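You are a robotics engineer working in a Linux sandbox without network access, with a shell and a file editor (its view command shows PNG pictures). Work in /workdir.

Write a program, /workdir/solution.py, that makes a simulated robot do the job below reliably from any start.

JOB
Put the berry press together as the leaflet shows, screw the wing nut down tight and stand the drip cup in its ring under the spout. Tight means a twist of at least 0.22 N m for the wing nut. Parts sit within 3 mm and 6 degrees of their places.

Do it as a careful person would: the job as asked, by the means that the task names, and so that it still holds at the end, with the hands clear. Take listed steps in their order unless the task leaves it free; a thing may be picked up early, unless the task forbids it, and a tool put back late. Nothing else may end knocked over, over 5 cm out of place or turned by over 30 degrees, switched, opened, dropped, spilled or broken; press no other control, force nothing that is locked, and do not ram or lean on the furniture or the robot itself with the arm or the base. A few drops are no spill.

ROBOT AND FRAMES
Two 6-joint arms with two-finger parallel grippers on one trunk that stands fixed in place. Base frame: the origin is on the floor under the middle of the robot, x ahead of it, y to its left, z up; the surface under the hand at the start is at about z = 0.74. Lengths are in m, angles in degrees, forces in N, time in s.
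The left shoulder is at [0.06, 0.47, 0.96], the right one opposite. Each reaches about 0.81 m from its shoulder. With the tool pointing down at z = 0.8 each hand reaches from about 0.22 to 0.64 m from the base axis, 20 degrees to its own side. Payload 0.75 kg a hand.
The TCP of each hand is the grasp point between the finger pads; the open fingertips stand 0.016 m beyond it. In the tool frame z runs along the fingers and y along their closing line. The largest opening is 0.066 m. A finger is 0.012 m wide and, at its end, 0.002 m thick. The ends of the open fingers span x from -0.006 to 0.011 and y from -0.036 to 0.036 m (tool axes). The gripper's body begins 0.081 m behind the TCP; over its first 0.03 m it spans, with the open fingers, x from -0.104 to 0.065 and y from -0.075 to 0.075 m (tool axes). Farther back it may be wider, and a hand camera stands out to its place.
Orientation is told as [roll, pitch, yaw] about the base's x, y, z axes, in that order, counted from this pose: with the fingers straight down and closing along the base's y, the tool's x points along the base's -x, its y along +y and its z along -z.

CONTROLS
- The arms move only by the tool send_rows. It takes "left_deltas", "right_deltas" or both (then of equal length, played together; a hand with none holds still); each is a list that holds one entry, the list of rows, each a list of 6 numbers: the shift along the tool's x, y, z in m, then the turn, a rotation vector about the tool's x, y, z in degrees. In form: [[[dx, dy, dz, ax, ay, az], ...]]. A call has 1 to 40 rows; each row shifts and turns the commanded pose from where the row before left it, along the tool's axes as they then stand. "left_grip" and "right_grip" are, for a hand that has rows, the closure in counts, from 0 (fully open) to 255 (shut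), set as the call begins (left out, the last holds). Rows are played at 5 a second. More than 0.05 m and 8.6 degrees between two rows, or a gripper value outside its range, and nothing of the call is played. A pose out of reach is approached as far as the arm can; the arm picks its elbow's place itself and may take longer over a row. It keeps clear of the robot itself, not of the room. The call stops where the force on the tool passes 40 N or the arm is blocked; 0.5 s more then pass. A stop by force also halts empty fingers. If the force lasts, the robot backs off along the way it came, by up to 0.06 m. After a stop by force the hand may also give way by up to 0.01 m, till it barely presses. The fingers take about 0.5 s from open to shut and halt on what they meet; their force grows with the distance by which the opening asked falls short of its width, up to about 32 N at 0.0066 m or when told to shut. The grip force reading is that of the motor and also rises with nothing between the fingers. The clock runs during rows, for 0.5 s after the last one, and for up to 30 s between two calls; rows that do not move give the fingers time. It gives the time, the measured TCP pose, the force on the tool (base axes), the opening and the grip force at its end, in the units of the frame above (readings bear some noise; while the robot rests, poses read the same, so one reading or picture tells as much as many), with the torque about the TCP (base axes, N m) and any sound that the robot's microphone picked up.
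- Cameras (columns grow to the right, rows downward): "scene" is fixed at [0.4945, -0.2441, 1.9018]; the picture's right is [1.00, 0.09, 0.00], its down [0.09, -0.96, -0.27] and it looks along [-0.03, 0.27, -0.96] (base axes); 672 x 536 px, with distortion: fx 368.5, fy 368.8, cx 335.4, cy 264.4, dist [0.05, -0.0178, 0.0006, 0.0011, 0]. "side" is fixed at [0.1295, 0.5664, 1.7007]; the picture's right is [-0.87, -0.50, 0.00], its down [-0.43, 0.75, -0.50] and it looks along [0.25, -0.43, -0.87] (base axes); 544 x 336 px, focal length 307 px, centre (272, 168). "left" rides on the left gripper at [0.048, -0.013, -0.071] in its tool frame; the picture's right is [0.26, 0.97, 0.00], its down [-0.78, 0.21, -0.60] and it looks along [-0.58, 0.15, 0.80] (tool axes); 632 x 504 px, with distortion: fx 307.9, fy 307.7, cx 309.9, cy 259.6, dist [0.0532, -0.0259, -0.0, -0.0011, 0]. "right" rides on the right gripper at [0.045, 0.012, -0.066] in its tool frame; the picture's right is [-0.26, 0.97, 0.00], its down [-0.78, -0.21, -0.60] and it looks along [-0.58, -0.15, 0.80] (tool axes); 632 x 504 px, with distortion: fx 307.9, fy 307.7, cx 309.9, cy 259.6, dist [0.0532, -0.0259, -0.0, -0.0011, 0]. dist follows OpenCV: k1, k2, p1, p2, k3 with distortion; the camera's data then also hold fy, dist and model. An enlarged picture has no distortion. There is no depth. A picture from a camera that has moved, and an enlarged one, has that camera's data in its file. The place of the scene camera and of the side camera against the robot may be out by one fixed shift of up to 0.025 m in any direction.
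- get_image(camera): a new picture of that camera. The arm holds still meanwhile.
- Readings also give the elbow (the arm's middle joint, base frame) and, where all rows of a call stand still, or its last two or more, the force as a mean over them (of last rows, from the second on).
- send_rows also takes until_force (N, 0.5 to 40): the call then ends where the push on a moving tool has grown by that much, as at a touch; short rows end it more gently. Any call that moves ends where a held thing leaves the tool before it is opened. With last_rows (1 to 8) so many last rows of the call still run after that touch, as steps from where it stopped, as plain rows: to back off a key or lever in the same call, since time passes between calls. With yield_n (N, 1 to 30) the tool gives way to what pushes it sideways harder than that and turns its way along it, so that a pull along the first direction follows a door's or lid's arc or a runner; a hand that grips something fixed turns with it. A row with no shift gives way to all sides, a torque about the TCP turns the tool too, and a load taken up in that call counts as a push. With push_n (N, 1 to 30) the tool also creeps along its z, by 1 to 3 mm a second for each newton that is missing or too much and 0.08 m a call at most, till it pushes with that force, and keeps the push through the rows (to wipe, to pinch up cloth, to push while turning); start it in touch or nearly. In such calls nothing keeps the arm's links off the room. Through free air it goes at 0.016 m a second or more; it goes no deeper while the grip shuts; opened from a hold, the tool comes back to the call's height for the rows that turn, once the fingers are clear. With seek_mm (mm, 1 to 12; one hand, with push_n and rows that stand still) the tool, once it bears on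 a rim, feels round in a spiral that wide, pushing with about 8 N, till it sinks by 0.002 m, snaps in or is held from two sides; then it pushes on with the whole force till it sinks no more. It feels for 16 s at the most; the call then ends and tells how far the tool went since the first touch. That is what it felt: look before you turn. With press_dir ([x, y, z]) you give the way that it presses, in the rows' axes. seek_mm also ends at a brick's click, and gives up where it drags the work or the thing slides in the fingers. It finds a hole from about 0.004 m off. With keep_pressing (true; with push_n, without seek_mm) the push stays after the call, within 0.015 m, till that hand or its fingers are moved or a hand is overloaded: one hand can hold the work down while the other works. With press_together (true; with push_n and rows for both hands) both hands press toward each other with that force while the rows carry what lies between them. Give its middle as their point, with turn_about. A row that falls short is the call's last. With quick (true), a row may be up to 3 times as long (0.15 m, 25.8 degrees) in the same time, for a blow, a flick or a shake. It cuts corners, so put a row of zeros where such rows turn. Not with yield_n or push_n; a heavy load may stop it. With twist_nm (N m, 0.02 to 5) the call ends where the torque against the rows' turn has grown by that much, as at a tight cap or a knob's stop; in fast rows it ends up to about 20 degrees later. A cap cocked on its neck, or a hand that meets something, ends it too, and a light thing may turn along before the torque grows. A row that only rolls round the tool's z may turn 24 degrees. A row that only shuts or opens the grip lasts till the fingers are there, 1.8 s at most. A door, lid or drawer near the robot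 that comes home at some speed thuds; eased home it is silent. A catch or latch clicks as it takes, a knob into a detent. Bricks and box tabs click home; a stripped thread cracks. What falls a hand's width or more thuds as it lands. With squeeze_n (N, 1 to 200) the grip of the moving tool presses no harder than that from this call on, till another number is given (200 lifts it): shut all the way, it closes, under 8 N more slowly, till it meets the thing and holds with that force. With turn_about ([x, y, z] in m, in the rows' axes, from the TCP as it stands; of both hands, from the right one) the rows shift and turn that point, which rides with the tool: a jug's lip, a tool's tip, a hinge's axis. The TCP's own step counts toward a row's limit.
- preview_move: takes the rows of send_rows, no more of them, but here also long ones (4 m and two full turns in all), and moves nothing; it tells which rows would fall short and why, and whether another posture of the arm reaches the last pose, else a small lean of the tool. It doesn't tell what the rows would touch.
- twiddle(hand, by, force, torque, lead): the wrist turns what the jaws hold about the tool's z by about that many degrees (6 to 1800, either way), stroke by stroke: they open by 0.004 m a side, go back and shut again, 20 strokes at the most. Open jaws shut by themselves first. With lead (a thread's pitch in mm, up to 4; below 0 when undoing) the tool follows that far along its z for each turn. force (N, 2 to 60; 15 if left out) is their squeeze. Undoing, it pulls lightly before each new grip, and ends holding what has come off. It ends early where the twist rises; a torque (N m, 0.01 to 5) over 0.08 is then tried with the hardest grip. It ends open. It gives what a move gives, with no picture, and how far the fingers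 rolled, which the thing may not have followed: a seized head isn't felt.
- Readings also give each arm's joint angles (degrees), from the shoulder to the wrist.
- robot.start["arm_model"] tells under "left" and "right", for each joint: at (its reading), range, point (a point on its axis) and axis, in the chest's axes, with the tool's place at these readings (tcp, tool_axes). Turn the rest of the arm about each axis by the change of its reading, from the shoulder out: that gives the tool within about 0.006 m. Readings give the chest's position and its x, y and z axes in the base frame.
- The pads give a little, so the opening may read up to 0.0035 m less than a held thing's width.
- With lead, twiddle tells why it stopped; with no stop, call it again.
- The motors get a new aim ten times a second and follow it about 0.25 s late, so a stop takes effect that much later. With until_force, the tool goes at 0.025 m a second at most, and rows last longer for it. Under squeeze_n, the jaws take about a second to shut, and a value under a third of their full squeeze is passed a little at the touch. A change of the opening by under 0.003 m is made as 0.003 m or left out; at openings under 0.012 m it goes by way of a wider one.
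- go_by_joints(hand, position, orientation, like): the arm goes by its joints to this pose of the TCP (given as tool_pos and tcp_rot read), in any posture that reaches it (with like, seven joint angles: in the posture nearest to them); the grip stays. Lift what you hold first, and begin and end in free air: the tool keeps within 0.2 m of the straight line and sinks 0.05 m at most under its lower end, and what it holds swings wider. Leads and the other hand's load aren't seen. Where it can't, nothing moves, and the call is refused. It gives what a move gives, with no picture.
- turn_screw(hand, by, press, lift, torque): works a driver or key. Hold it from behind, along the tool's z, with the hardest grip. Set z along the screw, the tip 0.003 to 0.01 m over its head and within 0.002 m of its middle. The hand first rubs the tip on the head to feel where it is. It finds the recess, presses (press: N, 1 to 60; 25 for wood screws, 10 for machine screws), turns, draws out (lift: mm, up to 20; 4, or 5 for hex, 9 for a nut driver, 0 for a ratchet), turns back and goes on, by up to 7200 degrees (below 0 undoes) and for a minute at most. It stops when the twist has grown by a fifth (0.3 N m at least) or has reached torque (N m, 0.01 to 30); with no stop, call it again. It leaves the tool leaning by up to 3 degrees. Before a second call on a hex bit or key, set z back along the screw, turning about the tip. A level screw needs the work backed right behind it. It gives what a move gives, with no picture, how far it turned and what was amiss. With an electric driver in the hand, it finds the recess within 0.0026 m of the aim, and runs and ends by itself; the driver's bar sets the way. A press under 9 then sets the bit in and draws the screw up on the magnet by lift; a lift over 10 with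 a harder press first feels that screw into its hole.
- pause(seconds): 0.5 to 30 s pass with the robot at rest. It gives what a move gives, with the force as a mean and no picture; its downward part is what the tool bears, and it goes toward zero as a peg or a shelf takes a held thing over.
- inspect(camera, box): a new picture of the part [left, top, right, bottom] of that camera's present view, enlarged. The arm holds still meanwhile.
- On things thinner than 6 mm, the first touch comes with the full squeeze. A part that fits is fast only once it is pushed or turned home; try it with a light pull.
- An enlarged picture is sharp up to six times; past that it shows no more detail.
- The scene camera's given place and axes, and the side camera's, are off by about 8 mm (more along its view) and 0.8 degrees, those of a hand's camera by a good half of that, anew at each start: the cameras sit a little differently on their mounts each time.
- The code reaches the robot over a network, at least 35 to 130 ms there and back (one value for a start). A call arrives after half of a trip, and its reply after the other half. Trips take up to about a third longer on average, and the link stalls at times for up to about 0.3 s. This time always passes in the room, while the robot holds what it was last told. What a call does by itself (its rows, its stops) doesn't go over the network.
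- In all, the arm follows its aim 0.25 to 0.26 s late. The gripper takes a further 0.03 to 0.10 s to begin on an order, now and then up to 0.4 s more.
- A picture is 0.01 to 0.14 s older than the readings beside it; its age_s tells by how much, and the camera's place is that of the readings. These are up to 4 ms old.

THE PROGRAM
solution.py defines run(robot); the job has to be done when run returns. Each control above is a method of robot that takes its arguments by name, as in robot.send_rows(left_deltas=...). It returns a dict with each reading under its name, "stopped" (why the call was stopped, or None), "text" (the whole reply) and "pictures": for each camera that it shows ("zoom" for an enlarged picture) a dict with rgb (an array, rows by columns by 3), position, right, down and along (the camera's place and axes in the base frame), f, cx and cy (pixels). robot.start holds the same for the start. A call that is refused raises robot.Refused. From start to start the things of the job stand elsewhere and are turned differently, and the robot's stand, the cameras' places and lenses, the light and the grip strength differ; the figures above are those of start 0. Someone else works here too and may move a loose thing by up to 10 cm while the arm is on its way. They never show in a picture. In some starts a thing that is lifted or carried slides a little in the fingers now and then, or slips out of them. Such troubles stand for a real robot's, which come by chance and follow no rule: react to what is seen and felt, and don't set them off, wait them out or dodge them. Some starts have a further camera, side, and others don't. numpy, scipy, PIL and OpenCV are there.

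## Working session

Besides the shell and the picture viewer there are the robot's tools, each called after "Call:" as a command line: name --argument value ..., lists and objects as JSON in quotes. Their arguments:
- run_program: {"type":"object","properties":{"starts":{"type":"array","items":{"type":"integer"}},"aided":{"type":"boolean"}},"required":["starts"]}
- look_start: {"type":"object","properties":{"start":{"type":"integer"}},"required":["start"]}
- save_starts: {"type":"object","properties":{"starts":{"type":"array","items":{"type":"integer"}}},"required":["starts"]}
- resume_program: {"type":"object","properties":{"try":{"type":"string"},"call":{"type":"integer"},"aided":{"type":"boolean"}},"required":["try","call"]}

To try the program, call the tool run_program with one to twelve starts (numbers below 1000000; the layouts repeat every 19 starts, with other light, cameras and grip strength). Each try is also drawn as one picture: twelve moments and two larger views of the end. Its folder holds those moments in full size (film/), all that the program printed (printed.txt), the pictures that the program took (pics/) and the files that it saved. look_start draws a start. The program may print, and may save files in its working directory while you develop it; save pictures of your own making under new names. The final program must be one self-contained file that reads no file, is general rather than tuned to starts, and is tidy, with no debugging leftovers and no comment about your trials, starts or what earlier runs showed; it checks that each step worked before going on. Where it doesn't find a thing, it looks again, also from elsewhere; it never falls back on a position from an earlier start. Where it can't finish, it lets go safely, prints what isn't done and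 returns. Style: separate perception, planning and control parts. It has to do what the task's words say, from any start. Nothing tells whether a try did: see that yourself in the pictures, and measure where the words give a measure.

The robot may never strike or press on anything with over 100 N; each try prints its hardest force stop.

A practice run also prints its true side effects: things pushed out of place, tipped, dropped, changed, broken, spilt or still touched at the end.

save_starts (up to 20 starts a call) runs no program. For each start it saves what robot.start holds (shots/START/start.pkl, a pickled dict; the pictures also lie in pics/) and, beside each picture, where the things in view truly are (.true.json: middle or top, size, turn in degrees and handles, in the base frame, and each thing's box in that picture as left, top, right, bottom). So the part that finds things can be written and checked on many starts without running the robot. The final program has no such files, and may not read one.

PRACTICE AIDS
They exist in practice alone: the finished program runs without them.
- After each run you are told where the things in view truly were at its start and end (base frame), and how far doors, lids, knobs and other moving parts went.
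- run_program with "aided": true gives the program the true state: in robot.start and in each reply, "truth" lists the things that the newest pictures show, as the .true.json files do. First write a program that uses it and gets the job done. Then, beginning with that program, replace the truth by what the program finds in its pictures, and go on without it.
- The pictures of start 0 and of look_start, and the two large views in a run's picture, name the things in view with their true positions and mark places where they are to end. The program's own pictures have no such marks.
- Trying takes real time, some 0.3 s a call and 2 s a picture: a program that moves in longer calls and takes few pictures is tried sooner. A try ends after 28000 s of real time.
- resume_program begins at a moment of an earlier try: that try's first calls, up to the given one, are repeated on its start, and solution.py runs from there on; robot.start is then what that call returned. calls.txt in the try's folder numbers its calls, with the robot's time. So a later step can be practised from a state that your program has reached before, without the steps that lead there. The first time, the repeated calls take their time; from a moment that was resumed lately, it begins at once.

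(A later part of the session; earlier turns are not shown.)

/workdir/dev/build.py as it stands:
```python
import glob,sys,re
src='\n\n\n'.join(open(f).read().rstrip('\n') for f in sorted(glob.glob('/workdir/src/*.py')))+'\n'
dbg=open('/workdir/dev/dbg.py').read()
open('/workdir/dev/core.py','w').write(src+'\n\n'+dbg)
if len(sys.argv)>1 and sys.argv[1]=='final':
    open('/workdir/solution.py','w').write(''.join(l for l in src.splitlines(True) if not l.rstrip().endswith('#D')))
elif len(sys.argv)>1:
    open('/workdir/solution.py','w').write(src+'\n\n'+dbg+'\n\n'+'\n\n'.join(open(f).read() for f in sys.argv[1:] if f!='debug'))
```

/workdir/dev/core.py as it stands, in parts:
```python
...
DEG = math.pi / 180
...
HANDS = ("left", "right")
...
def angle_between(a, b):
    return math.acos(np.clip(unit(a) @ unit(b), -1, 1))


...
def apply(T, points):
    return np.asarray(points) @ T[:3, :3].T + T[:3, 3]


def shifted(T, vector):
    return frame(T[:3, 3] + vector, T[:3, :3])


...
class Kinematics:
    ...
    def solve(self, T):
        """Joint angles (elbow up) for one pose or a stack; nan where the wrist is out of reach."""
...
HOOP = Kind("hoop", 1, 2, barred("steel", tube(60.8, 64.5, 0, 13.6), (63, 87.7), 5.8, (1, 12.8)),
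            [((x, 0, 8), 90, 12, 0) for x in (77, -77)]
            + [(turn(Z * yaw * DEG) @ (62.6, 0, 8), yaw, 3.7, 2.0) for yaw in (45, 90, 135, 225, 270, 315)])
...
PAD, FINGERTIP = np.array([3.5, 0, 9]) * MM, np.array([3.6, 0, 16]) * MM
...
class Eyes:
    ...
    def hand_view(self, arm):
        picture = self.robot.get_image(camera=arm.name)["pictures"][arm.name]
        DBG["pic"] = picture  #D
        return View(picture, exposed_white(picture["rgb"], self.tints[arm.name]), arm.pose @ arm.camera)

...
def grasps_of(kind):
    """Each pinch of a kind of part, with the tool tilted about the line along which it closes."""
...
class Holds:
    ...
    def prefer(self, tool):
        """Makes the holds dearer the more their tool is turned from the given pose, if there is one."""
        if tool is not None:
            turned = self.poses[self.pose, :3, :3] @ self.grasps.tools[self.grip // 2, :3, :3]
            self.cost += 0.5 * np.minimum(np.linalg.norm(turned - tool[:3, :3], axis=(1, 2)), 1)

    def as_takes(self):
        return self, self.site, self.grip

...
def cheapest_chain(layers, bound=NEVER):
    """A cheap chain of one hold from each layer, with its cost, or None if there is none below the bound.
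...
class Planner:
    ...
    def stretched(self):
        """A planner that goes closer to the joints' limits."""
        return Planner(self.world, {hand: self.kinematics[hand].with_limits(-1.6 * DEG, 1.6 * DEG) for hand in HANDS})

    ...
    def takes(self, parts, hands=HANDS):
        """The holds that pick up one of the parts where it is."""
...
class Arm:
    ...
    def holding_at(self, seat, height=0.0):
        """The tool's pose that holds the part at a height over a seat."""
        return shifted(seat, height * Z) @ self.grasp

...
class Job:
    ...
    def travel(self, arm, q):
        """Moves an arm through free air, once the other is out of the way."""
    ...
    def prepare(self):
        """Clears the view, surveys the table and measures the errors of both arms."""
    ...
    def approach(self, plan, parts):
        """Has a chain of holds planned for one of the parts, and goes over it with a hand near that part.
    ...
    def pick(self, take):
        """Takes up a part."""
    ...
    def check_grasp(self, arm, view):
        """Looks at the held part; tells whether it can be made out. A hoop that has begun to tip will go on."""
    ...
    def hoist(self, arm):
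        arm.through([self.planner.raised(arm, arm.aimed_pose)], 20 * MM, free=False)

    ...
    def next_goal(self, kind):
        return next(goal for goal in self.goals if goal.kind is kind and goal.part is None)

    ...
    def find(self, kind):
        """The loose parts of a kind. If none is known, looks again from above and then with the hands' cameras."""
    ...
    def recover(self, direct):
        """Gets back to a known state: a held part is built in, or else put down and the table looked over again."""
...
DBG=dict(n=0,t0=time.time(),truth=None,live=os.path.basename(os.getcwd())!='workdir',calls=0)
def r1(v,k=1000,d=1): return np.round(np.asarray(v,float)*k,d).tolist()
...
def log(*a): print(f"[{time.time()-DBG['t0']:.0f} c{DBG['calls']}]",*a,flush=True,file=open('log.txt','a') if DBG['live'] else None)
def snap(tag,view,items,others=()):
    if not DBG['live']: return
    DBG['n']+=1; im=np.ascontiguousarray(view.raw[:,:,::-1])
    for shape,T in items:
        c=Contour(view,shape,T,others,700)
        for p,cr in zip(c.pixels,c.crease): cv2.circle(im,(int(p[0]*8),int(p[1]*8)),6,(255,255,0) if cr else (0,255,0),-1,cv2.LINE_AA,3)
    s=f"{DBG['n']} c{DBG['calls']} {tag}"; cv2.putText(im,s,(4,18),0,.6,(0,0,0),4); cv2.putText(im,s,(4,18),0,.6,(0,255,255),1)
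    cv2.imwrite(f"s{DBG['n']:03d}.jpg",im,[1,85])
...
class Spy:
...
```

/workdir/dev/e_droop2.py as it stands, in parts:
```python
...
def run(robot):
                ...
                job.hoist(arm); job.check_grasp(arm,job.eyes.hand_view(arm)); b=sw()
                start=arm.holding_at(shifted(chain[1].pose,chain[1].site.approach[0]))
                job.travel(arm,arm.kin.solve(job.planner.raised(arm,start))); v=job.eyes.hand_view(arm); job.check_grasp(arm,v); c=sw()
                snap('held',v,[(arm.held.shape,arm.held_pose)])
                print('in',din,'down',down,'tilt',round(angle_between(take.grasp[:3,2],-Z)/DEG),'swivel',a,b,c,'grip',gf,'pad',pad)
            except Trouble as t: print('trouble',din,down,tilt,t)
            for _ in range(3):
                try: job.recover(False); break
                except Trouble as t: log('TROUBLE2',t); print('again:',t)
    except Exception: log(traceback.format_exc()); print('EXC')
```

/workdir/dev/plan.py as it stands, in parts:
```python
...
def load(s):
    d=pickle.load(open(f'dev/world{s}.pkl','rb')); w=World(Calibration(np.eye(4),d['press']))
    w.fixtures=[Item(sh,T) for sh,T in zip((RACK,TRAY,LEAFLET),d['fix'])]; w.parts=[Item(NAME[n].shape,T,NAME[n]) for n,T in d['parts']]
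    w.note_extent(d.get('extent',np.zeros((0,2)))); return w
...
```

Call:
run_program --starts '[68]'

```text
start 68: the program ran to its end; ended at 996 s after 537 calls; force stops 0; side effects: none; picture: runs/061_start68/film.png
truly, at the start (base frame, m): sieve disc middle [0.331, -0.441, 0.759], turned -87.0 degrees; basket stave middle [0.448, 0.377, 0.779], turned 117.0 degrees; basket stave middle [0.52, 0.278, 0.787], turned 64.0 degrees; basket stave middle [0.533, 0.324, 0.779], turned -132.0 degrees; basket stave middle [0.293, 0.176, 0.787], turned 164.0 degrees; basket stave middle [0.355, 0.218, 0.787], turned 34.0 degrees; basket stave middle [0.454, 0.243, 0.787], turned 25.0 degrees; basket stave middle [0.65, 0.012, 0.779], turned 151.0 degrees; basket stave middle [0.586, -0.072, 0.779], turned 107.0 degrees; steel hoop middle [0.524, 0.095, 0.761], turned 112.0 degrees; press plate middle [0.351, -0.633, 0.777], turned 13.0 degrees; spacer block middle [0.471, -0.455, 0.753], turned 61.0 degrees; spacer block middle [0.63, -0.242, 0.745], turned -140.0 degrees; thrust washer middle [0.448, -0.583, 0.76], turned -87.0 degrees; drip cup middle [0.507, -0.553, 0.765], turned 96.0 degrees; wing nut middle [0.724, -0.455, 0.752], turned 131.0 degrees
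truly, at the end (base frame, m): sieve disc middle [0.331, -0.441, 0.759], turned -87.0 degrees; basket stave middle [0.448, 0.377, 0.779], turned 116.0 degrees; basket stave middle [0.567, 0.313, 0.755], turned 152.0 degrees; basket stave middle [0.557, 0.358, 0.747], turned -44.0 degrees; basket stave middle [0.296, 0.175, 0.787], turned 164.0 degrees; basket stave middle [0.357, 0.217, 0.787], turned 34.0 degrees; basket stave middle [0.48, 0.264, 0.755], turned -141.0 degrees; basket stave middle [0.65, 0.012, 0.779], turned 151.0 degrees; basket stave middle [0.586, -0.072, 0.779], turned 107.0 degrees; steel hoop middle [0.508, 0.143, 0.762], turned 111.0 degrees; press plate middle [0.351, -0.633, 0.777], turned 13.0 degrees; spacer block middle [0.471, -0.455, 0.753], turned 61.0 degrees; spacer block middle [0.63, -0.242, 0.745], turned -140.0 degrees; thrust washer middle [0.448, -0.583, 0.76], turned -87.0 degrees; drip cup middle [0.507, -0.553, 0.765], turned 96.0 degrees; wing nut middle [0.724, -0.455, 0.752], turned 131.0 degrees
in 0 down 0 tilt 35 swivel 20.4 21.6 43.2 grip 19.8 pad [76.3, 0.5, 7.9]
in 4 down 0 tilt 35 swivel 17.4 19.3 37.0 grip 20.2 pad [74.0, -1.2, 8.8]
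in 6.5 down 0 tilt 35 swivel 17.4 19.0 37.0 grip 20.1 pad [73.9, -1.2, 8.9]
in 0 down 1.6 tilt 30 swivel 21.7 25.8 52.6 grip 20.3 pad [76.5, 0.1, 6.9]
trouble 0 0 45 the fingers did not close on the hoop
trouble 4 0 45 the hoop hangs down in the fingers
in 0 down 0 tilt 22 swivel 24.6 28.1 56.5 grip 19.5 pad [78.4, 0.7, 7.5]
in 4 down 1.6 tilt 5 swivel 21.7 21.2 46.3 grip 19.8 pad [73.7, 0.2, 8.8]
in -4 down 0 tilt 10 swivel 21.0 30.9 61.3 grip 19.6 pad [80.3, -0.0, 13.6]
```

```bash
cd /workdir; ls shots | tr '\n' ' '; python3 - <<'E'
import pickle
s=pickle.load(open('shots/1/start.pkl','rb'))
print([k for k in s]); print(s.get('text','')[:600])
E
grep -n "gripper_force" -r runs/*/log.txt | head -3
```

```text
0 1 10 1000 1001 1002 1003 11 12 13 14 15 16 17 18 19 2 20 21 22 3 30 31 38 4 5 50000 50001 57 6 7 777777 777778 8 9 ['stopped', 'text', 'time_s', 'left_tool_pos', 'left_tcp_rot', 'left_contact_force', 'left_wrist_torque', 'left_width', 'left_gripper_force', 'left_joint angles', 'left_elbow', 'right_tool_pos', 'right_tcp_rot', 'right_contact_force', 'right_wrist_torque', 'right_width', 'right_gripper_force', 'right_joint angles', 'right_elbow', 'chest position', 'chest axes', 'pictures', 'arm_model']
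time_s: 0.0
left_tool_pos: [0.2722, 0.098, 1.0854]
left_tcp_rot: [0.9, 0.4, -0.2]
left_contact_force: [-0.5, 0.3, 0.3]
left_wrist_torque: [-0.03, 0.02, -0.02]
left_width: 0.0659
left_gripper_force: 0.1
left_joint angles: [60.3, 15.1, 0.0, 65.1, -0.1, 100.8, 60.1]
left_elbow: [0.127, 0.352, 1.2341]
right_tool_pos: [0.275, -0.0896, 1.0606]
right_tcp_rot: [-0.8, 0.4, 0.2]
right_contact_force: [0.5, 0.0, 0.3]
right_wrist_torque: [-0.07, -0.03, -0.02]
right_width: 0.0659
right_gripper_force: 0.0
right_joint angles: [60.6, 16.3, 0.0, 68.1, 0.0, 96.5, 60.3]
right_elbow: [0.1291, -0.3471, 1.2311]
ches
runs/024_start3/log.txt:36:left_gripper_force: 0.0
runs/026_start9/log.txt:105:left_gripper_force: 0.0
runs/026_start9/log.txt:114:right_gripper_force: 20.5
```

View /workdir/runs/060_start68/film.png

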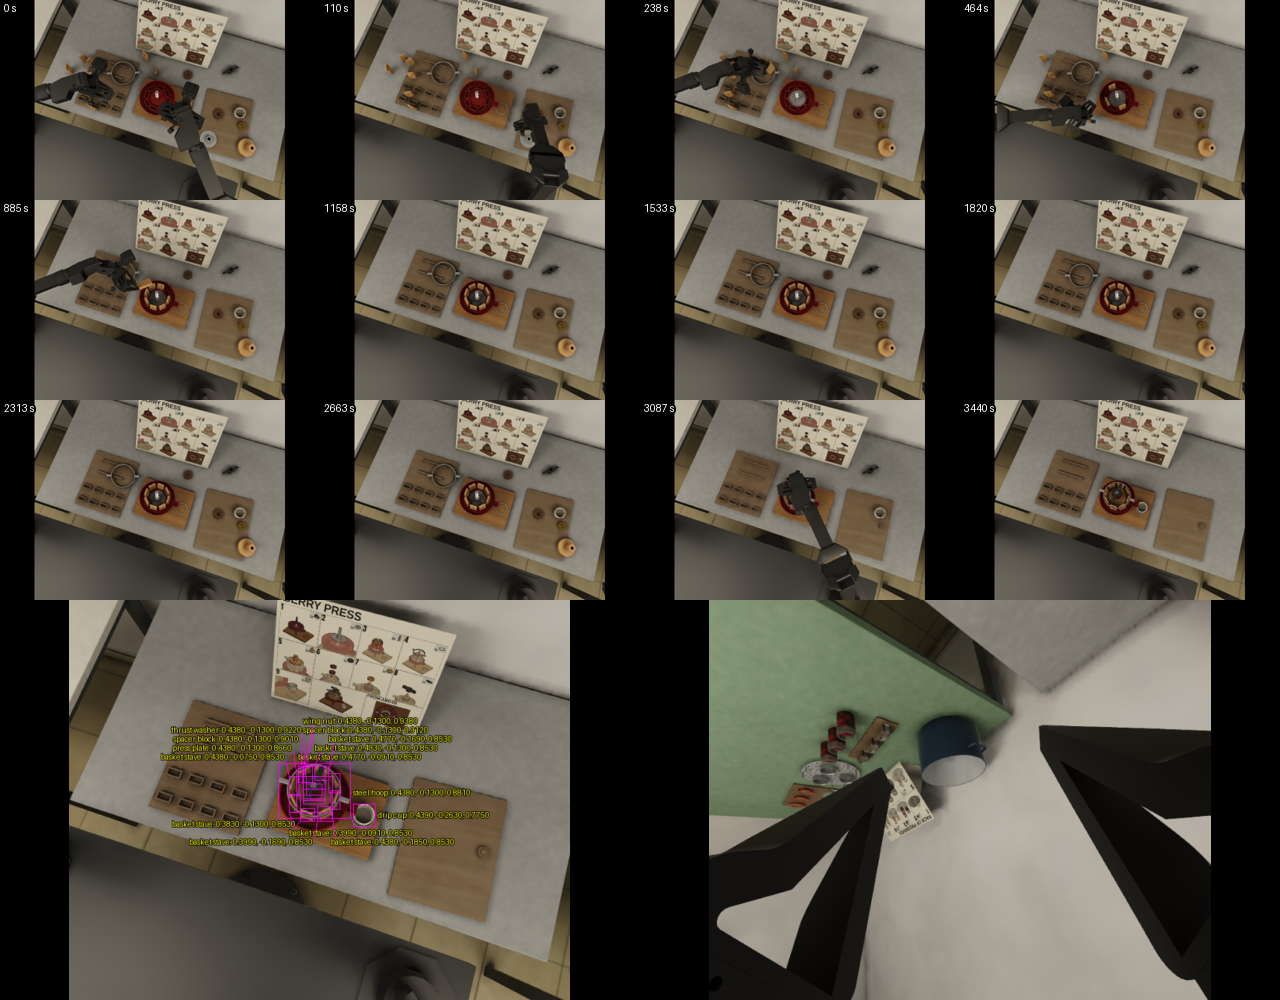

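```bash
cd /workdir; sed -i 's/^VARIANTS=.*/VARIANTS=[(0,4,None),(0,7,None),(2,4,10),(2,7,10),(3,7,25),(2,-2,None),(2,-2,10),(3,4,42)]/' dev/e_droop2.py; python3 dev/build.py dev/e_droop2.py
```

```text
(no output)
```

Call:
run_program --starts '[68]'

```text
start 68: the program ran to its end; ended at 1106 s after 495 calls; force stops 2, the hardest at 42 N; side effects: none; picture: runs/062_start68/film.png
truly, at the start (base frame, m): sieve disc middle [0.331, -0.441, 0.759], turned -87.0 degrees; basket stave middle [0.448, 0.377, 0.779], turned 117.0 degrees; basket stave middle [0.52, 0.278, 0.787], turned 64.0 degrees; basket stave middle [0.533, 0.324, 0.779], turned -132.0 degrees; basket stave middle [0.293, 0.176, 0.787], turned 164.0 degrees; basket stave middle [0.355, 0.218, 0.787], turned 34.0 degrees; basket stave middle [0.454, 0.243, 0.787], turned 25.0 degrees; basket stave middle [0.65, 0.012, 0.779], turned 151.0 degrees; basket stave middle [0.586, -0.072, 0.779], turned 107.0 degrees; steel hoop middle [0.524, 0.095, 0.761], turned 112.0 degrees; press plate middle [0.351, -0.633, 0.777], turned 13.0 degrees; spacer block middle [0.471, -0.455, 0.753], turned 61.0 degrees; spacer block middle [0.63, -0.242, 0.745], turned -140.0 degrees; thrust washer middle [0.448, -0.583, 0.76], turned -87.0 degrees; drip cup middle [0.507, -0.553, 0.765], turned 96.0 degrees; wing nut middle [0.724, -0.455, 0.752], turned 131.0 degrees
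truly, at the end (base frame, m): sieve disc middle [0.331, -0.441, 0.759], turned -87.0 degrees; basket stave middle [0.448, 0.377, 0.779], turned 117.0 degrees; basket stave middle [0.516, 0.322, 0.759], turned 51.0 degrees; basket stave middle [0.563, 0.361, 0.747], turned 169.0 degrees; basket stave middle [0.29, 0.161, 0.787], turned 169.0 degrees; basket stave middle [0.348, 0.207, 0.787], turned 38.0 degrees; basket stave middle [0.465, 0.252, 0.755], turned -105.0 degrees; basket stave middle [0.65, 0.012, 0.779], turned 151.0 degrees; basket stave middle [0.586, -0.072, 0.779], turned 107.0 degrees; steel hoop middle [0.288, 0.359, 0.747], turned -148.0 degrees; press plate middle [0.351, -0.633, 0.777], turned 13.0 degrees; spacer block middle [0.471, -0.455, 0.753], turned 61.0 degrees; spacer block middle [0.63, -0.242, 0.745], turned -140.0 degrees; thrust washer middle [0.448, -0.583, 0.76], turned -87.0 degrees; drip cup middle [0.507, -0.553, 0.765], turned 96.0 degrees; wing nut middle [0.724, -0.455, 0.752], turned 131.0 degrees
in 0 down 4 tilt 35 swivel 19.2 20.3 45.1 grip 19.9 pad [75.1, 0.6, 7.2]
trouble 0 7 None the hoop hangs down in the fingers
in 2 down 4 tilt 10 swivel 22.9 27.0 48.1 grip 20.2 pad [75.2, -0.0, 10.8]
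in 2 down 7 tilt 10 swivel 22.8 24.1 67.1 grip 20.1 pad [73.3, -0.1, 6.1]
trouble 3 7 25 no hoop is to be found
trouble 2 -2 None no hoop is to be found
trouble 2 -2 10 the hoop is not where it was
trouble 3 4 42 the left arm stopped: stopped in row 1 (left hand): the force on the tool passed its limit at 40 N (the readings are from after the stop); the commanded pose is now the measured one
```

```bash
cd /workdir; cat > solution.py <<'E'
def run(robot):
    r=robot.send_rows(left_deltas=[[[0]*6]*10],right_deltas=[[[0]*6]*10],left_grip=255,right_grip=255)
    print(r['left_gripper_force'],r['right_gripper_force'],r['left_width'])
E
```

```text
(no output)
```

Call:
run_program --starts '[0,49,50,68,69]'

```text
start 0: the program ran to its end; ended at 3 s after 1 calls; force stops 0; side effects: none; picture: runs/063_start0/film.png
truly, at the start (base frame, m): sieve disc middle [0.364, -0.259, 0.759], turned -87.0 degrees; basket stave middle [0.495, 0.483, 0.779], turned 95.0 degrees; basket stave middle [0.304, 0.435, 0.787], turned 130.0 degrees; basket stave middle [0.443, 0.488, 0.779], turned -163.0 degrees; basket stave middle [0.264, 0.124, 0.747], turned -60.0 degrees; basket stave middle [0.289, 0.254, 0.787], turned -168.0 degrees; basket stave middle [0.577, 0.146, 0.779], turned -1.0 degrees; basket stave middle [0.475, 0.157, 0.779], turned 58.0 degrees; basket stave middle [0.433, 0.202, 0.787], turned 66.0 degrees; steel hoop middle [0.481, 0.342, 0.761], turned -77.0 degrees; press plate middle [0.371, -0.382, 0.778], turned -87.0 degrees; spacer block middle [0.597, -0.09, 0.745], turned 79.0 degrees; spacer block middle [0.63, -0.207, 0.752], turned -165.0 degrees; thrust washer middle [0.482, -0.401, 0.76], turned -87.0 degrees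; drip cup middle [0.392, -0.511, 0.757], turned -129.0 degrees; wing nut middle [0.521, -0.326, 0.76], turned -168.0 degrees
truly, at the end (base frame, m): sieve disc middle [0.364, -0.259, 0.759], turned -87.0 degrees; basket stave middle [0.495, 0.483, 0.779], turned 95.0 degrees; basket stave middle [0.304, 0.435, 0.787], turned 130.0 degrees; basket stave middle [0.443, 0.488, 0.779], turned -163.0 degrees; basket stave middle [0.264, 0.124, 0.747], turned -60.0 degrees; basket stave middle [0.289, 0.254, 0.787], turned -168.0 degrees; basket stave middle [0.577, 0.146, 0.779], turned -1.0 degrees; basket stave middle [0.475, 0.157, 0.779], turned 58.0 degrees; basket stave middle [0.433, 0.202, 0.787], turned 66.0 degrees; steel hoop middle [0.481, 0.342, 0.761], turned -77.0 degrees; press plate middle [0.371, -0.382, 0.778], turned -87.0 degrees; spacer block middle [0.597, -0.09, 0.745], turned 79.0 degrees; spacer block middle [0.63, -0.207, 0.752], turned -165.0 degrees; thrust washer middle [0.482, -0.401, 0.76], turned -87.0 degrees; drip cup middle [0.392, -0.511, 0.757], turned -129.0 degrees; wing nut middle [0.521, -0.326, 0.76], turned -168.0 degrees
24.6 25.0 0.0

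start 49: the program ran to its end; ended at 3 s after 1 calls; force stops 0; side effects: none; picture: runs/063_start49/film.png
truly, at the start (base frame, m): sieve disc middle [0.331, -0.441, 0.759], turned -87.0 degrees; basket stave middle [0.448, 0.377, 0.779], turned 117.0 degrees; basket stave middle [0.52, 0.278, 0.787], turned 64.0 degrees; basket stave middle [0.533, 0.324, 0.779], turned -132.0 degrees; basket stave middle [0.293, 0.176, 0.787], turned 164.0 degrees; basket stave middle [0.355, 0.218, 0.787], turned 34.0 degrees; basket stave middle [0.454, 0.243, 0.787], turned 25.0 degrees; basket stave middle [0.65, 0.012, 0.779], turned 151.0 degrees; basket stave middle [0.586, -0.072, 0.779], turned 107.0 degrees; steel hoop middle [0.524, 0.095, 0.761], turned 112.0 degrees; press plate middle [0.351, -0.633, 0.777], turned 13.0 degrees; spacer block middle [0.471, -0.455, 0.753], turned 61.0 degrees; spacer block middle [0.63, -0.242, 0.745], turned -140.0 degrees; thrust washer middle [0.448, -0.583, 0.76], turned -87.0 degrees; drip cup middle [0.507, -0.553, 0.765], turned 96.0 degrees; wing nut middle [0.724, -0.455, 0.752], turned 131.0 degrees
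truly, at the end (base frame, m): sieve disc middle [0.331, -0.441, 0.759], turned -87.0 degrees; basket stave middle [0.448, 0.377, 0.779], turned 117.0 degrees; basket stave middle [0.52, 0.278, 0.787], turned 64.0 degrees; basket stave middle [0.533, 0.324, 0.779], turned -132.0 degrees; basket stave middle [0.293, 0.176, 0.787], turned 164.0 degrees; basket stave middle [0.355, 0.218, 0.787], turned 34.0 degrees; basket stave middle [0.454, 0.243, 0.787], turned 25.0 degrees; basket stave middle [0.65, 0.012, 0.779], turned 151.0 degrees; basket stave middle [0.586, -0.072, 0.779], turned 107.0 degrees; steel hoop middle [0.524, 0.095, 0.761], turned 112.0 degrees; press plate middle [0.351, -0.633, 0.777], turned 13.0 degrees; spacer block middle [0.471, -0.455, 0.753], turned 61.0 degrees; spacer block middle [0.63, -0.242, 0.745], turned -140.0 degrees; thrust washer middle [0.448, -0.583, 0.76], turned -87.0 degrees; drip cup middle [0.507, -0.553, 0.765], turned 96.0 degrees; wing nut middle [0.724, -0.455, 0.752], turned 131.0 degrees
26.4 25.9 0.0

start 50: the program ran to its end; ended at 3 s after 1 calls; force stops 0; side effects: none; picture: runs/063_start50/film.png
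truly, at the start (base frame, m): sieve disc middle [0.321, -0.189, 0.759], turned 173.0 degrees; basket stave middle [0.336, 0.604, 0.779], turned 45.0 degrees; basket stave middle [0.286, 0.438, 0.787], turned 104.0 degrees; basket stave middle [0.429, 0.423, 0.787], turned 15.0 degrees; basket stave middle [0.427, 0.362, 0.787], turned 32.0 degrees; basket stave middle [0.438, 0.316, 0.787], turned -103.0 degrees; basket stave middle [0.493, 0.289, 0.787], turned -16.0 degrees; basket stave middle [0.575, 0.236, 0.747], turned 140.0 degrees; basket stave middle [0.585, 0.177, 0.779], turned -25.0 degrees; steel hoop middle [0.575, 0.439, 0.76], turned -1.0 degrees; press plate middle [0.443, -0.134, 0.778], turned 176.0 degrees; spacer block middle [0.642, 0.174, 0.745], turned 82.0 degrees; spacer block middle [0.586, -0.303, 0.753], turned -5.0 degrees; thrust washer middle [0.431, -0.31, 0.76], turned -88.0 degrees; drip cup middle [0.595, -0.038, 0.757], turned -164.0 degrees; wing nut middle [0.64, -0.151, 0.752], turned 87.0 degrees
truly, at the end (base frame, m): sieve disc middle [0.321, -0.189, 0.759], turned 173.0 degrees; basket stave middle [0.336, 0.604, 0.779], turned 45.0 degrees; basket stave middle [0.286, 0.438, 0.787], turned 104.0 degrees; basket stave middle [0.429, 0.423, 0.787], turned 15.0 degrees; basket stave middle [0.427, 0.362, 0.787], turned 32.0 degrees; basket stave middle [0.438, 0.316, 0.787], turned -103.0 degrees; basket stave middle [0.493, 0.289, 0.787], turned -16.0 degrees; basket stave middle [0.575, 0.236, 0.747], turned 140.0 degrees; basket stave middle [0.585, 0.177, 0.779], turned -25.0 degrees; steel hoop middle [0.575, 0.439, 0.76], turned -1.0 degrees; press plate middle [0.443, -0.134, 0.778], turned 176.0 degrees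; spacer block middle [0.642, 0.174, 0.745], turned 82.0 degrees; spacer block middle [0.586, -0.303, 0.753], turned -5.0 degrees; thrust washer middle [0.431, -0.31, 0.76], turned -88.0 degrees; drip cup middle [0.595, -0.038, 0.757], turned -164.0 degrees; wing nut middle [0.64, -0.151, 0.752], turned 87.0 degrees
25.6 25.4 0.0

start 68: the program ran to its end; ended at 3 s after 1 calls; force stops 0; side effects: none; picture: runs/063_start68/film.png
truly, at the start (base frame, m): sieve disc middle [0.331, -0.441, 0.759], turned -87.0 degrees; basket stave middle [0.448, 0.377, 0.779], turned 117.0 degrees; basket stave middle [0.52, 0.278, 0.787], turned 64.0 degrees; basket stave middle [0.533, 0.324, 0.779], turned -132.0 degrees; basket stave middle [0.293, 0.176, 0.787], turned 164.0 degrees; basket stave middle [0.355, 0.218, 0.787], turned 34.0 degrees; basket stave middle [0.454, 0.243, 0.787], turned 25.0 degrees; basket stave middle [0.65, 0.012, 0.779], turned 151.0 degrees; basket stave middle [0.586, -0.072, 0.779], turned 107.0 degrees; steel hoop middle [0.524, 0.095, 0.761], turned 112.0 degrees; press plate middle [0.351, -0.633, 0.777], turned 13.0 degrees; spacer block middle [0.471, -0.455, 0.753], turned 61.0 degrees; spacer block middle [0.63, -0.242, 0.745], turned -140.0 degrees; thrust washer middle [0.448, -0.583, 0.76], turned -87.0 degrees; drip cup middle [0.507, -0.553, 0.765], turned 96.0 degrees; wing nut middle [0.724, -0.455, 0.752], turned 131.0 degrees
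truly, at the end (base frame, m): sieve disc middle [0.331, -0.441, 0.759], turned -87.0 degrees; basket stave middle [0.448, 0.377, 0.779], turned 117.0 degrees; basket stave middle [0.52, 0.278, 0.787], turned 64.0 degrees; basket stave middle [0.533, 0.324, 0.779], turned -132.0 degrees; basket stave middle [0.293, 0.176, 0.787], turned 164.0 degrees; basket stave middle [0.355, 0.218, 0.787], turned 34.0 degrees; basket stave middle [0.454, 0.243, 0.787], turned 25.0 degrees; basket stave middle [0.65, 0.012, 0.779], turned 151.0 degrees; basket stave middle [0.586, -0.072, 0.779], turned 107.0 degrees; steel hoop middle [0.524, 0.095, 0.761], turned 112.0 degrees; press plate middle [0.351, -0.633, 0.777], turned 13.0 degrees; spacer block middle [0.471, -0.455, 0.753], turned 61.0 degrees; spacer block middle [0.63, -0.242, 0.745], turned -140.0 degrees; thrust washer middle [0.448, -0.583, 0.76], turned -87.0 degrees; drip cup middle [0.507, -0.553, 0.765], turned 96.0 degrees; wing nut middle [0.724, -0.455, 0.752], turned 131.0 degrees
14.9 14.7 0.0

start 69: the program ran to its end; ended at 3 s after 1 calls; force stops 0; side effects: none; picture: runs/063_start69/film.png
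truly, at the start (base frame, m): sieve disc middle [0.321, -0.189, 0.759], turned 173.0 degrees; basket stave middle [0.336, 0.604, 0.779], turned 45.0 degrees; basket stave middle [0.286, 0.438, 0.787], turned 104.0 degrees; basket stave middle [0.429, 0.423, 0.787], turned 15.0 degrees; basket stave middle [0.427, 0.362, 0.787], turned 32.0 degrees; basket stave middle [0.438, 0.316, 0.787], turned -103.0 degrees; basket stave middle [0.493, 0.289, 0.787], turned -16.0 degrees; basket stave middle [0.575, 0.236, 0.747], turned 140.0 degrees; basket stave middle [0.585, 0.177, 0.779], turned -25.0 degrees; steel hoop middle [0.575, 0.439, 0.76], turned -1.0 degrees; press plate middle [0.443, -0.134, 0.778], turned 176.0 degrees; spacer block middle [0.642, 0.174, 0.745], turned 82.0 degrees; spacer block middle [0.586, -0.303, 0.753], turned -5.0 degrees; thrust washer middle [0.431, -0.31, 0.76], turned -88.0 degrees; drip cup middle [0.595, -0.038, 0.757], turned -164.0 degrees; wing nut middle [0.64, -0.151, 0.752], turned 87.0 degrees
truly, at the end (base frame, m): sieve disc middle [0.321, -0.189, 0.759], turned 173.0 degrees; basket stave middle [0.336, 0.604, 0.779], turned 45.0 degrees; basket stave middle [0.286, 0.438, 0.787], turned 104.0 degrees; basket stave middle [0.429, 0.423, 0.787], turned 15.0 degrees; basket stave middle [0.427, 0.362, 0.787], turned 32.0 degrees; basket stave middle [0.438, 0.316, 0.787], turned -103.0 degrees; basket stave middle [0.493, 0.289, 0.787], turned -16.0 degrees; basket stave middle [0.575, 0.236, 0.747], turned 140.0 degrees; basket stave middle [0.585, 0.177, 0.779], turned -25.0 degrees; steel hoop middle [0.575, 0.439, 0.76], turned -1.0 degrees; press plate middle [0.443, -0.134, 0.778], turned 176.0 degrees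; spacer block middle [0.642, 0.174, 0.745], turned 82.0 degrees; spacer block middle [0.586, -0.303, 0.753], turned -5.0 degrees; thrust washer middle [0.431, -0.31, 0.76], turned -88.0 degrees; drip cup middle [0.595, -0.038, 0.757], turned -164.0 degrees; wing nut middle [0.64, -0.151, 0.752], turned 87.0 degrees
19.4 20.1 0.0
```

```bash
cd /workdir; cat > dev/e_droop3.py <<'E'
import traceback
VARIANTS=[((74.2,0,12.5),0,26.9),((74.2,0,10),0,26.9),((74.2,0,14.5),0,26.9),((0,62.6,11),90,3.7)]
def run(robot):
    DBG['keep']=False
    job=Job(Spy(robot))
    try:
        job.prepare(); goal=job.next_goal(HOOP)
        for p,c,w in VARIANTS:
            HOOP.pinches=[(np.array(p)*[s,s,1],c,w,0) for s in (1,-1)]; grasps_of.cache_clear()
            try:
                parts=job.find(HOOP)
                def plan(parts,hands=HANDS,near=None):
                    t=job.planner.stretched().takes(parts,hands); t.prefer(near)
                    return cheapest_chain([t.as_takes()])[0]
                chain=job.approach(plan,parts); take=chain[0]; arm=job.arms[take.hand]
                job.troubles=[0]*30
                job.pick(take)
                sw=lambda:(round(angle_between(arm.grasp[:3,2],take.grasp[:3,2])/DEG,1),r1(apply(arm.grasp,PAD)))
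                a=sw(); gf=DBG['r'][arm.name+'_gripper_force']
                job.hoist(arm); job.check_grasp(arm,job.eyes.hand_view(arm)); b=sw()
                start=arm.holding_at(shifted(take.pose,np.array([-.1,-.05,.2])))
                job.travel(arm,arm.kin.solve(start)); v=job.eyes.hand_view(arm); job.check_grasp(arm,v); c=sw()
                snap('held',v,[(arm.held.shape,arm.held_pose)])
                print(p,'tilt',round(angle_between(take.grasp[:3,2],-Z)/DEG),'swivel',a,b,c,'grip',gf,arm.opening)
            except Trouble as t: print('trouble',p,t)
            for _ in range(3):
                try: job.recover(False); break
                except Trouble as t: log('TROUBLE2',t); print('again:',t)
    except Exception: log(traceback.format_exc()); print('EXC')
E
python3 dev/build.py dev/e_droop3.py
```

```text
(no output)
```

Call:
run_program --starts '[68]'

```text
start 68: the program ran to its end; ended at 437 s after 258 calls; force stops 0; side effects: none; picture: runs/064_start68/film.png
truly, at the start (base frame, m): sieve disc middle [0.331, -0.441, 0.759], turned -87.0 degrees; basket stave middle [0.448, 0.377, 0.779], turned 117.0 degrees; basket stave middle [0.52, 0.278, 0.787], turned 64.0 degrees; basket stave middle [0.533, 0.324, 0.779], turned -132.0 degrees; basket stave middle [0.293, 0.176, 0.787], turned 164.0 degrees; basket stave middle [0.355, 0.218, 0.787], turned 34.0 degrees; basket stave middle [0.454, 0.243, 0.787], turned 25.0 degrees; basket stave middle [0.65, 0.012, 0.779], turned 151.0 degrees; basket stave middle [0.586, -0.072, 0.779], turned 107.0 degrees; steel hoop middle [0.524, 0.095, 0.761], turned 112.0 degrees; press plate middle [0.351, -0.633, 0.777], turned 13.0 degrees; spacer block middle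 [0.471, -0.455, 0.753], turned 61.0 degrees; spacer block middle [0.63, -0.242, 0.745], turned -140.0 degrees; thrust washer middle [0.448, -0.583, 0.76], turned -87.0 degrees; drip cup middle [0.507, -0.553, 0.765], turned 96.0 degrees; wing nut middle [0.724, -0.455, 0.752], turned 131.0 degrees
truly, at the end (base frame, m): sieve disc middle [0.331, -0.441, 0.759], turned -87.0 degrees; basket stave middle [0.448, 0.377, 0.779], turned 117.0 degrees; basket stave middle [0.52, 0.278, 0.787], turned 64.0 degrees; basket stave middle [0.533, 0.324, 0.779], turned -132.0 degrees; basket stave middle [0.293, 0.176, 0.787], turned 164.0 degrees; basket stave middle [0.355, 0.218, 0.787], turned 34.0 degrees; basket stave middle [0.454, 0.243, 0.787], turned 25.0 degrees; basket stave middle [0.65, 0.012, 0.779], turned 151.0 degrees; basket stave middle [0.586, -0.072, 0.779], turned 107.0 degrees; steel hoop middle [0.519, 0.093, 0.761], turned 110.0 degrees; press plate middle [0.351, -0.633, 0.777], turned 13.0 degrees; spacer block middle [0.471, -0.455, 0.753], turned 61.0 degrees; spacer block middle [0.63, -0.242, 0.745], turned -140.0 degrees; thrust washer middle [0.448, -0.583, 0.76], turned -87.0 degrees; drip cup middle [0.507, -0.553, 0.765], turned 96.0 degrees; wing nut middle [0.724, -0.455, 0.752], turned 131.0 degrees
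(74.2, 0, 12.5) tilt 0 swivel (0.3, [-74.3, -2.0, 8.5]) (0.3, [-74.4, -1.9, 8.6]) (0.2, [-74.4, -1.9, 8.7]) grip 19.9 0.0268
(74.2, 0, 10) tilt 0 swivel (0.2, [-74.4, -0.3, 8.5]) (0.2, [-74.5, -0.2, 8.6]) (0.8, [-74.4, -0.3, 11.7]) grip 19.8 0.0268
(74.2, 0, 14.5) tilt 0 swivel (0.4, [-74.4, -1.0, 10.2]) (0.3, [-74.4, -0.8, 10.3]) (0.4, [-74.4, -0.9, 10.3]) grip 20.5 0.0268
trouble (0, 62.6, 11) there is no clear way for the left arm
```

```bash
cd /workdir; grep -v "lay\|miss\|offsets" runs/064_start68/log.txt | sed -n '14,70p' | cut -c1-170; ls runs/064_start68/s*.jpg | wc -l; grep -n "def see_held" -A32 src/38_eyes.py; grep -n "def see_seated" -A28 src/38_eyes.py
```

```text
[66 c49] see hoop 0.72 0.67 [-0.5, 0.1, 0.5]mm [-0.4, -0.7, -0.2]deg
[68 c52] at part [-0.9, 0.5, 1.7] [0.18, 0.15, -0.05] [2.8, -2.7, 3.2]
[69 c54] closed [27.0, 26.9] [-0.19, -0.19, 0.07] [-3.9, 3.5, 2.2]
[71 c56] held 0.67 0.75 [-1.0, 0.1, 0.1]mm [0.1, -0.1, 0.8]deg [0.11, 0.08, 0.16]
[74 c58] held 0.65 0.71 [-0.0, 0.1, 0.0]mm [-0.0, 0.0, -0.0]deg [0.11, 0.08, 0.18]
[77 c60] held 0.65 0.69 [-0.1, 0.0, 0.1]mm [0.0, -0.1, 0.1]deg [0.13, 0.09, 0.19]
[78 c61] held 0.66 0.69 [-0.0, -0.0, -0.0]mm [0.0, -0.0, 0.0]deg [0.13, 0.09, 0.19]
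[102 c97] follow 0.89 [0.0, -0.0, 0.0]mm [0.0, 0.0, -0.1]deg
[120 c97] recall 16 []
[120 c97] survey [] 16
[120 c97] ===== at[53,9]:l 0.2 w27z10 t5 o49
[129 c100] see hoop 0.74 0.93 [2.6, 0.4, 2.1]mm [0.3, -0.4, 0.4]deg
[129 c100] chain at[53,9]:l 0.2 w27z10 t5 o49
[131 c103] see hoop 0.73 0.63 [-0.3, -0.0, 1.0]mm [-0.2, -0.5, -0.2]deg
[133 c106] at part [0.1, -0.9, 0.6] [0.1, 0.25, 0.02] [0.6, -0.3, 1.6]
[135 c108] closed [26.8, 26.9] [-0.31, -0.24, -0.04] [-8.6, 6.6, 4.1]
[137 c110] held 0.67 0.74 [0.2, 0.2, 0.1]mm [0.0, -0.2, 0.0]deg [0.11, 0.08, 0.17]
[141 c112] held 0.66 0.71 [-0.0, 0.1, 0.1]mm [-0.0, -0.1, -0.1]deg [0.12, 0.09, 0.19]
[143 c114] held 0.67 0.72 [-0.1, -0.2, 4.1]mm [0.8, 0.1, 0.2]deg [0.11, 0.09, 0.18]
[145 c115] held 0.68 0.72 [-0.0, 0.0, 0.1]mm [0.0, -0.1, -0.0]deg [0.12, 0.09, 0.18]
[170 c151] follow 0.89 [0.0, -0.0, 0.0]mm [0.0, 0.0, -0.1]deg
[189 c151] recall 16 []
[189 c151] survey [] 16
[189 c151] ===== at[53,9]:l 0.0 w27z14 t5 o49
[198 c154] see hoop 0.73 0.91 [2.6, 0.4, 2.2]mm [0.5, -0.1, 0.5]deg
[198 c154] chain at[53,9]:l 0.0 w27z14 t6 o49
[201 c157] see hoop 0.73 0.68 [-0.2, -0.1, 0.9]mm [-0.4, -0.8, -0.3]deg
[203 c160] at part [-0.9, -0.3, 1.6] [0.11, 0.24, 0.04] [-0.5, 0.2, 2.9]
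[204 c162] closed [26.8, 26.9] [-0.25, -0.18, 0.03] [-4.5, 1.7, 1.7]
[207 c164] held 0.68 0.75 [-0.1, 0.1, 0.4]mm [0.3, -0.3, 0.0]deg [0.1, 0.08, 0.16]
[210 c166] held 0.68 0.72 [0.0, 0.1, -0.0]mm [-0.1, -0.0, -0.1]deg [0.11, 0.08, 0.17]
[213 c168] held 0.68 0.72 [-0.1, -0.0, 0.1]mm [0.1, 0.0, 0.2]deg [0.11, 0.09, 0.18]
[214 c169] held 0.67 0.71 [0.0, -0.1, -0.1]mm [0.0, 0.1, 0.0]deg [0.11, 0.09, 0.18]
[242 c205] follow 0.88 [0.0, -0.0, 0.0]mm [0.0, 0.0, -0.1]deg
[257 c205] recall 16 []
[257 c205] survey [('wing n', 0.69)] 16
[257 c205] ===== at[52,9]:l 0.0 w4z11 t6 o26
[265 c208] see hoop 0.84 0.56 [1.1, 0.1, 0.8]mm [0.5, -1.6, 6.0]deg
[265 c208] chain at[52,9]:l 0.1 w4z11 t7 o26
[267 c211] see hoop 0.84 0.23 [0.7, 0.1, 2.5]mm [-0.8, 1.4, 0.3]deg
[269 c214] at part [2.3, -0.2, -1.3] [0.11, 0.27, 0.04] [-3.9, 3.2, 3.5]
[270 c216] closed [2.6, 3.7] [0.14, 0.05, 0.05] [-3.0, 3.7, 4.6]
[273 c218] held 0.9 0.9 [1.2, 0.7, 5.2]mm [-2.6, 0.9, 0.5]deg [0.21, 0.14, 0.73]
[276 c220] held 0.82 0.84 [0.0, -0.0, -0.1]mm [-0.0, -0.3, 0.0]deg [0.22, 0.14, 0.78]
[278 c222] held 0.82 0.84 [0.0, 0.0, 0.1]mm [-0.1, -0.1, 0.0]deg [0.23, 0.14, 0.78]
[305 c258] follow 0.88 [0.0, -0.0, 0.0]mm [0.0, 0.0, -0.1]deg
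[322 c258] recall 16 []
[322 c258] survey [] 16
22
172:    def see_held(self, arm, view):
173-        """Measures how the part sits in the fingers, where it may have swivelled; tells whether it can be made out."""
174-        part, T, pad = arm.held, arm.held_pose, apply(arm.pose, PAD)
175-        others = self.hiding(arm, [part])
176-        view = view.lenient() if part.kind is HOOP else view  # The hoop mirrors the colours round it.
177-
178-        def fitted(guess, shift, swing, handicap, hops=12):
179-            own = spread((shift, 0.7 * MM, shift), (1.5 * DEG, swing, 1.5 * DEG), arm.pose[:3, :3])
180-            fit = thorough_fit(view, part.shape, guess, spread_about(guess, pad, own), others, hops=hops)
181-            fit.merit -= handicap
182-            return fit
183-
184-        fit = best_of([fitted(T, 1.5 * MM, 2 * DEG, 0.0), fitted(T, 5 * MM, 9 * DEG, 0.05)])
185-        if fit.quality < 0.5:
186-            guesses = [turned_about(T, pad, arm.pose[:3, 1] * angle * DEG) for angle in range(-96, 97, 8)]
187-            far = best_of([fitted(guess, 4 * MM, 4 * DEG, 0.0, 1) for guess in guesses])
188-            fit = best_of([fit, fitted(far.T, 3 * MM, 3 * DEG, 0.12)])
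189-        log("held", round(fit.quality, 2), round(fit.support, 2), rs(step_between(inverse(arm.grasp), inverse(arm.pose) @ fit.T)), r1(fit.sigma()[:3], d=2))  #D
190-        if fit.quality > 0.45:
191-            arm.grasp = inverse(fit.T) @ arm.pose
192-        return fit.quality > 0.45
193-
194-    def see_nut(self, arm, nut, press_fits):
195-        """The wing nut on the spindle as it appears to this arm. It may have turned and sunk.
196-
197-        Little of the press shows from so near, so its fits are gathered and the best of them counts.
198-        """
199-        view = self.hand_view(arm)
200-        press_fits.append(self.see_press(arm, view))
201-        press, others = best_of(press_fits).T, self.hiding(arm, [nut])
202-        last = inverse(self.world.press) @ nut.T
203-        poses = [press @ upright((0, 0, last[2, 3]), heading(last) + yaw * DEG) for yaw in range(-90, 90, 5)]
204-        cov, fits = spread((1.2 * MM, 1.2 * MM, 4 * MM), (1 * DEG, 1 * DEG, 5 * DEG)), []
217:    def see_seated(self, arm, part):
218-        """The seat of a built-in part as it appears to this arm, and the step from it to the part if that is seen."""
219-        view = self.hand_view(arm)
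220-        press = self.see_press(arm, view)
221-        seat = press.T @ inverse(self.world.press) @ part.T
222-        cov = spread(2 * MM, 4 * DEG) if part.kind is CUP else spread(0.8 * MM, 1 * DEG)
223-        fit = thorough_fit(view, part.shape, seat, cov, self.hiding(arm, [part]), hops=3)
224-        step = step_between(seat, fit.T)
225-        log("seated", round(fit.quality, 2), round(fit.support, 2), round(fit.seen, 2), rs(step))  #D
226-        check_truth(None, part, "seated")  #D
227-        snap(f"seated {fit.quality:.2f}", view, [(PRESS, press.T), (part.shape, fit.T)], self.hiding(arm, [part, self.world.press_item]))  #D
228-        return seat, step if fit.quality > 0.45 else None
```

```bash
cd /workdir; cp -r src src_060; sed -n 1,40p src/36_world.py; grep -n "grasps_of" src/*.py dev/*.py | grep -v core.py; cat dev/pa.sh; cat dev/ed.py
```

```text
class Item:
    """A thing on the table: a fixture, or a part if it has a kind.

    A placed part is built in. A fresh one has been measured from close by.
    """

    def __init__(self, shape, T, kind=None):
        self.shape, self.T, self.kind = shape, T, kind
        self.placed = False
        self.fresh = False

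    @property
    def middle(self):
        return apply(self.T, self.shape.middle)

    def distance(self, points):
        return self.shape.distance(apply(inverse(self.T), points))


class World:
    """What is known of the things on the table. letdowns holds the parts that were not where they seemed to be."""

    def __init__(self, calibration):
        self.calibration = calibration
        self.fixtures, self.parts, self.extent = [], [], np.zeros((0, 2))
        self.press_item = Item(PRESS_BULK, calibration.press)
        self.letdowns = []

    @property
    def press(self):
        return self.calibration.press

    def move_press(self, T):
        for part in self.parts:
            if part.placed:
                part.T = T @ inverse(self.press) @ part.T
        self.calibration.press = T

    def loose(self, kind):
        return [part for part in self.parts if part.kind is kind and not part.placed]
src/42_planner.py:75:def grasps_of(kind):
src/42_planner.py:259:        return Holds({hand: self.kinematics[hand] for hand in hands}, grasps_of(kind), parts,
src/42_planner.py:280:        return Holds({hand: self.kinematics[hand] for hand in hands}, grasps or grasps_of(kind), goals,
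src/42_planner.py:470:        holds = Holds(self.kinematics, grasps_of(NUT), [nut], [nut.T @ NUT.turns], way[1:], check)
dev/e_droop3.py:9:            HOOP.pinches=[(np.array(p)*[s,s,1],c,w,0) for s in (1,-1)]; grasps_of.cache_clear()
dev/e_margin.py:26:            G=one_grasp(x,lean,wall); globals()['grasps_of']=lambda kind:G
dev/wr_cov.py:24:        ch,c=cheapest_chain([Holds(pl.kinematics,grasps_of(NUT),[nut],[nut.T@NUT.turns],way,check).as_takes()])
export OMP_NUM_THREADS=1; cd /workdir; python3 dev/build.py
(timeout ${T:-570} python3 dev/dry.py "list($1)[::2]" $2 > /tmp/p1 2>&1 & timeout ${T:-570} python3 dev/dry.py "list($1)[1::2]" $2 > /tmp/p2 2>&1; wait); cat /tmp/p1 /tmp/p2
import glob
def P(p): return p if '/' in p else glob.glob(f'/workdir/src/{p}*')[0]
def sub(p,a,b,n=1):
    p=P(p); s=open(p).read(); assert a in s,(p,a); open(p,'w').write(s.replace(a,b) if n==0 else s.replace(a,b,n))
def cut(p,a,b,new):
    p=P(p); s=open(p).read(); i=s.index(a); j=s.index(b,i+1) if b else len(s); open(p,'w').write(s[:i]+new+s[j:])
```

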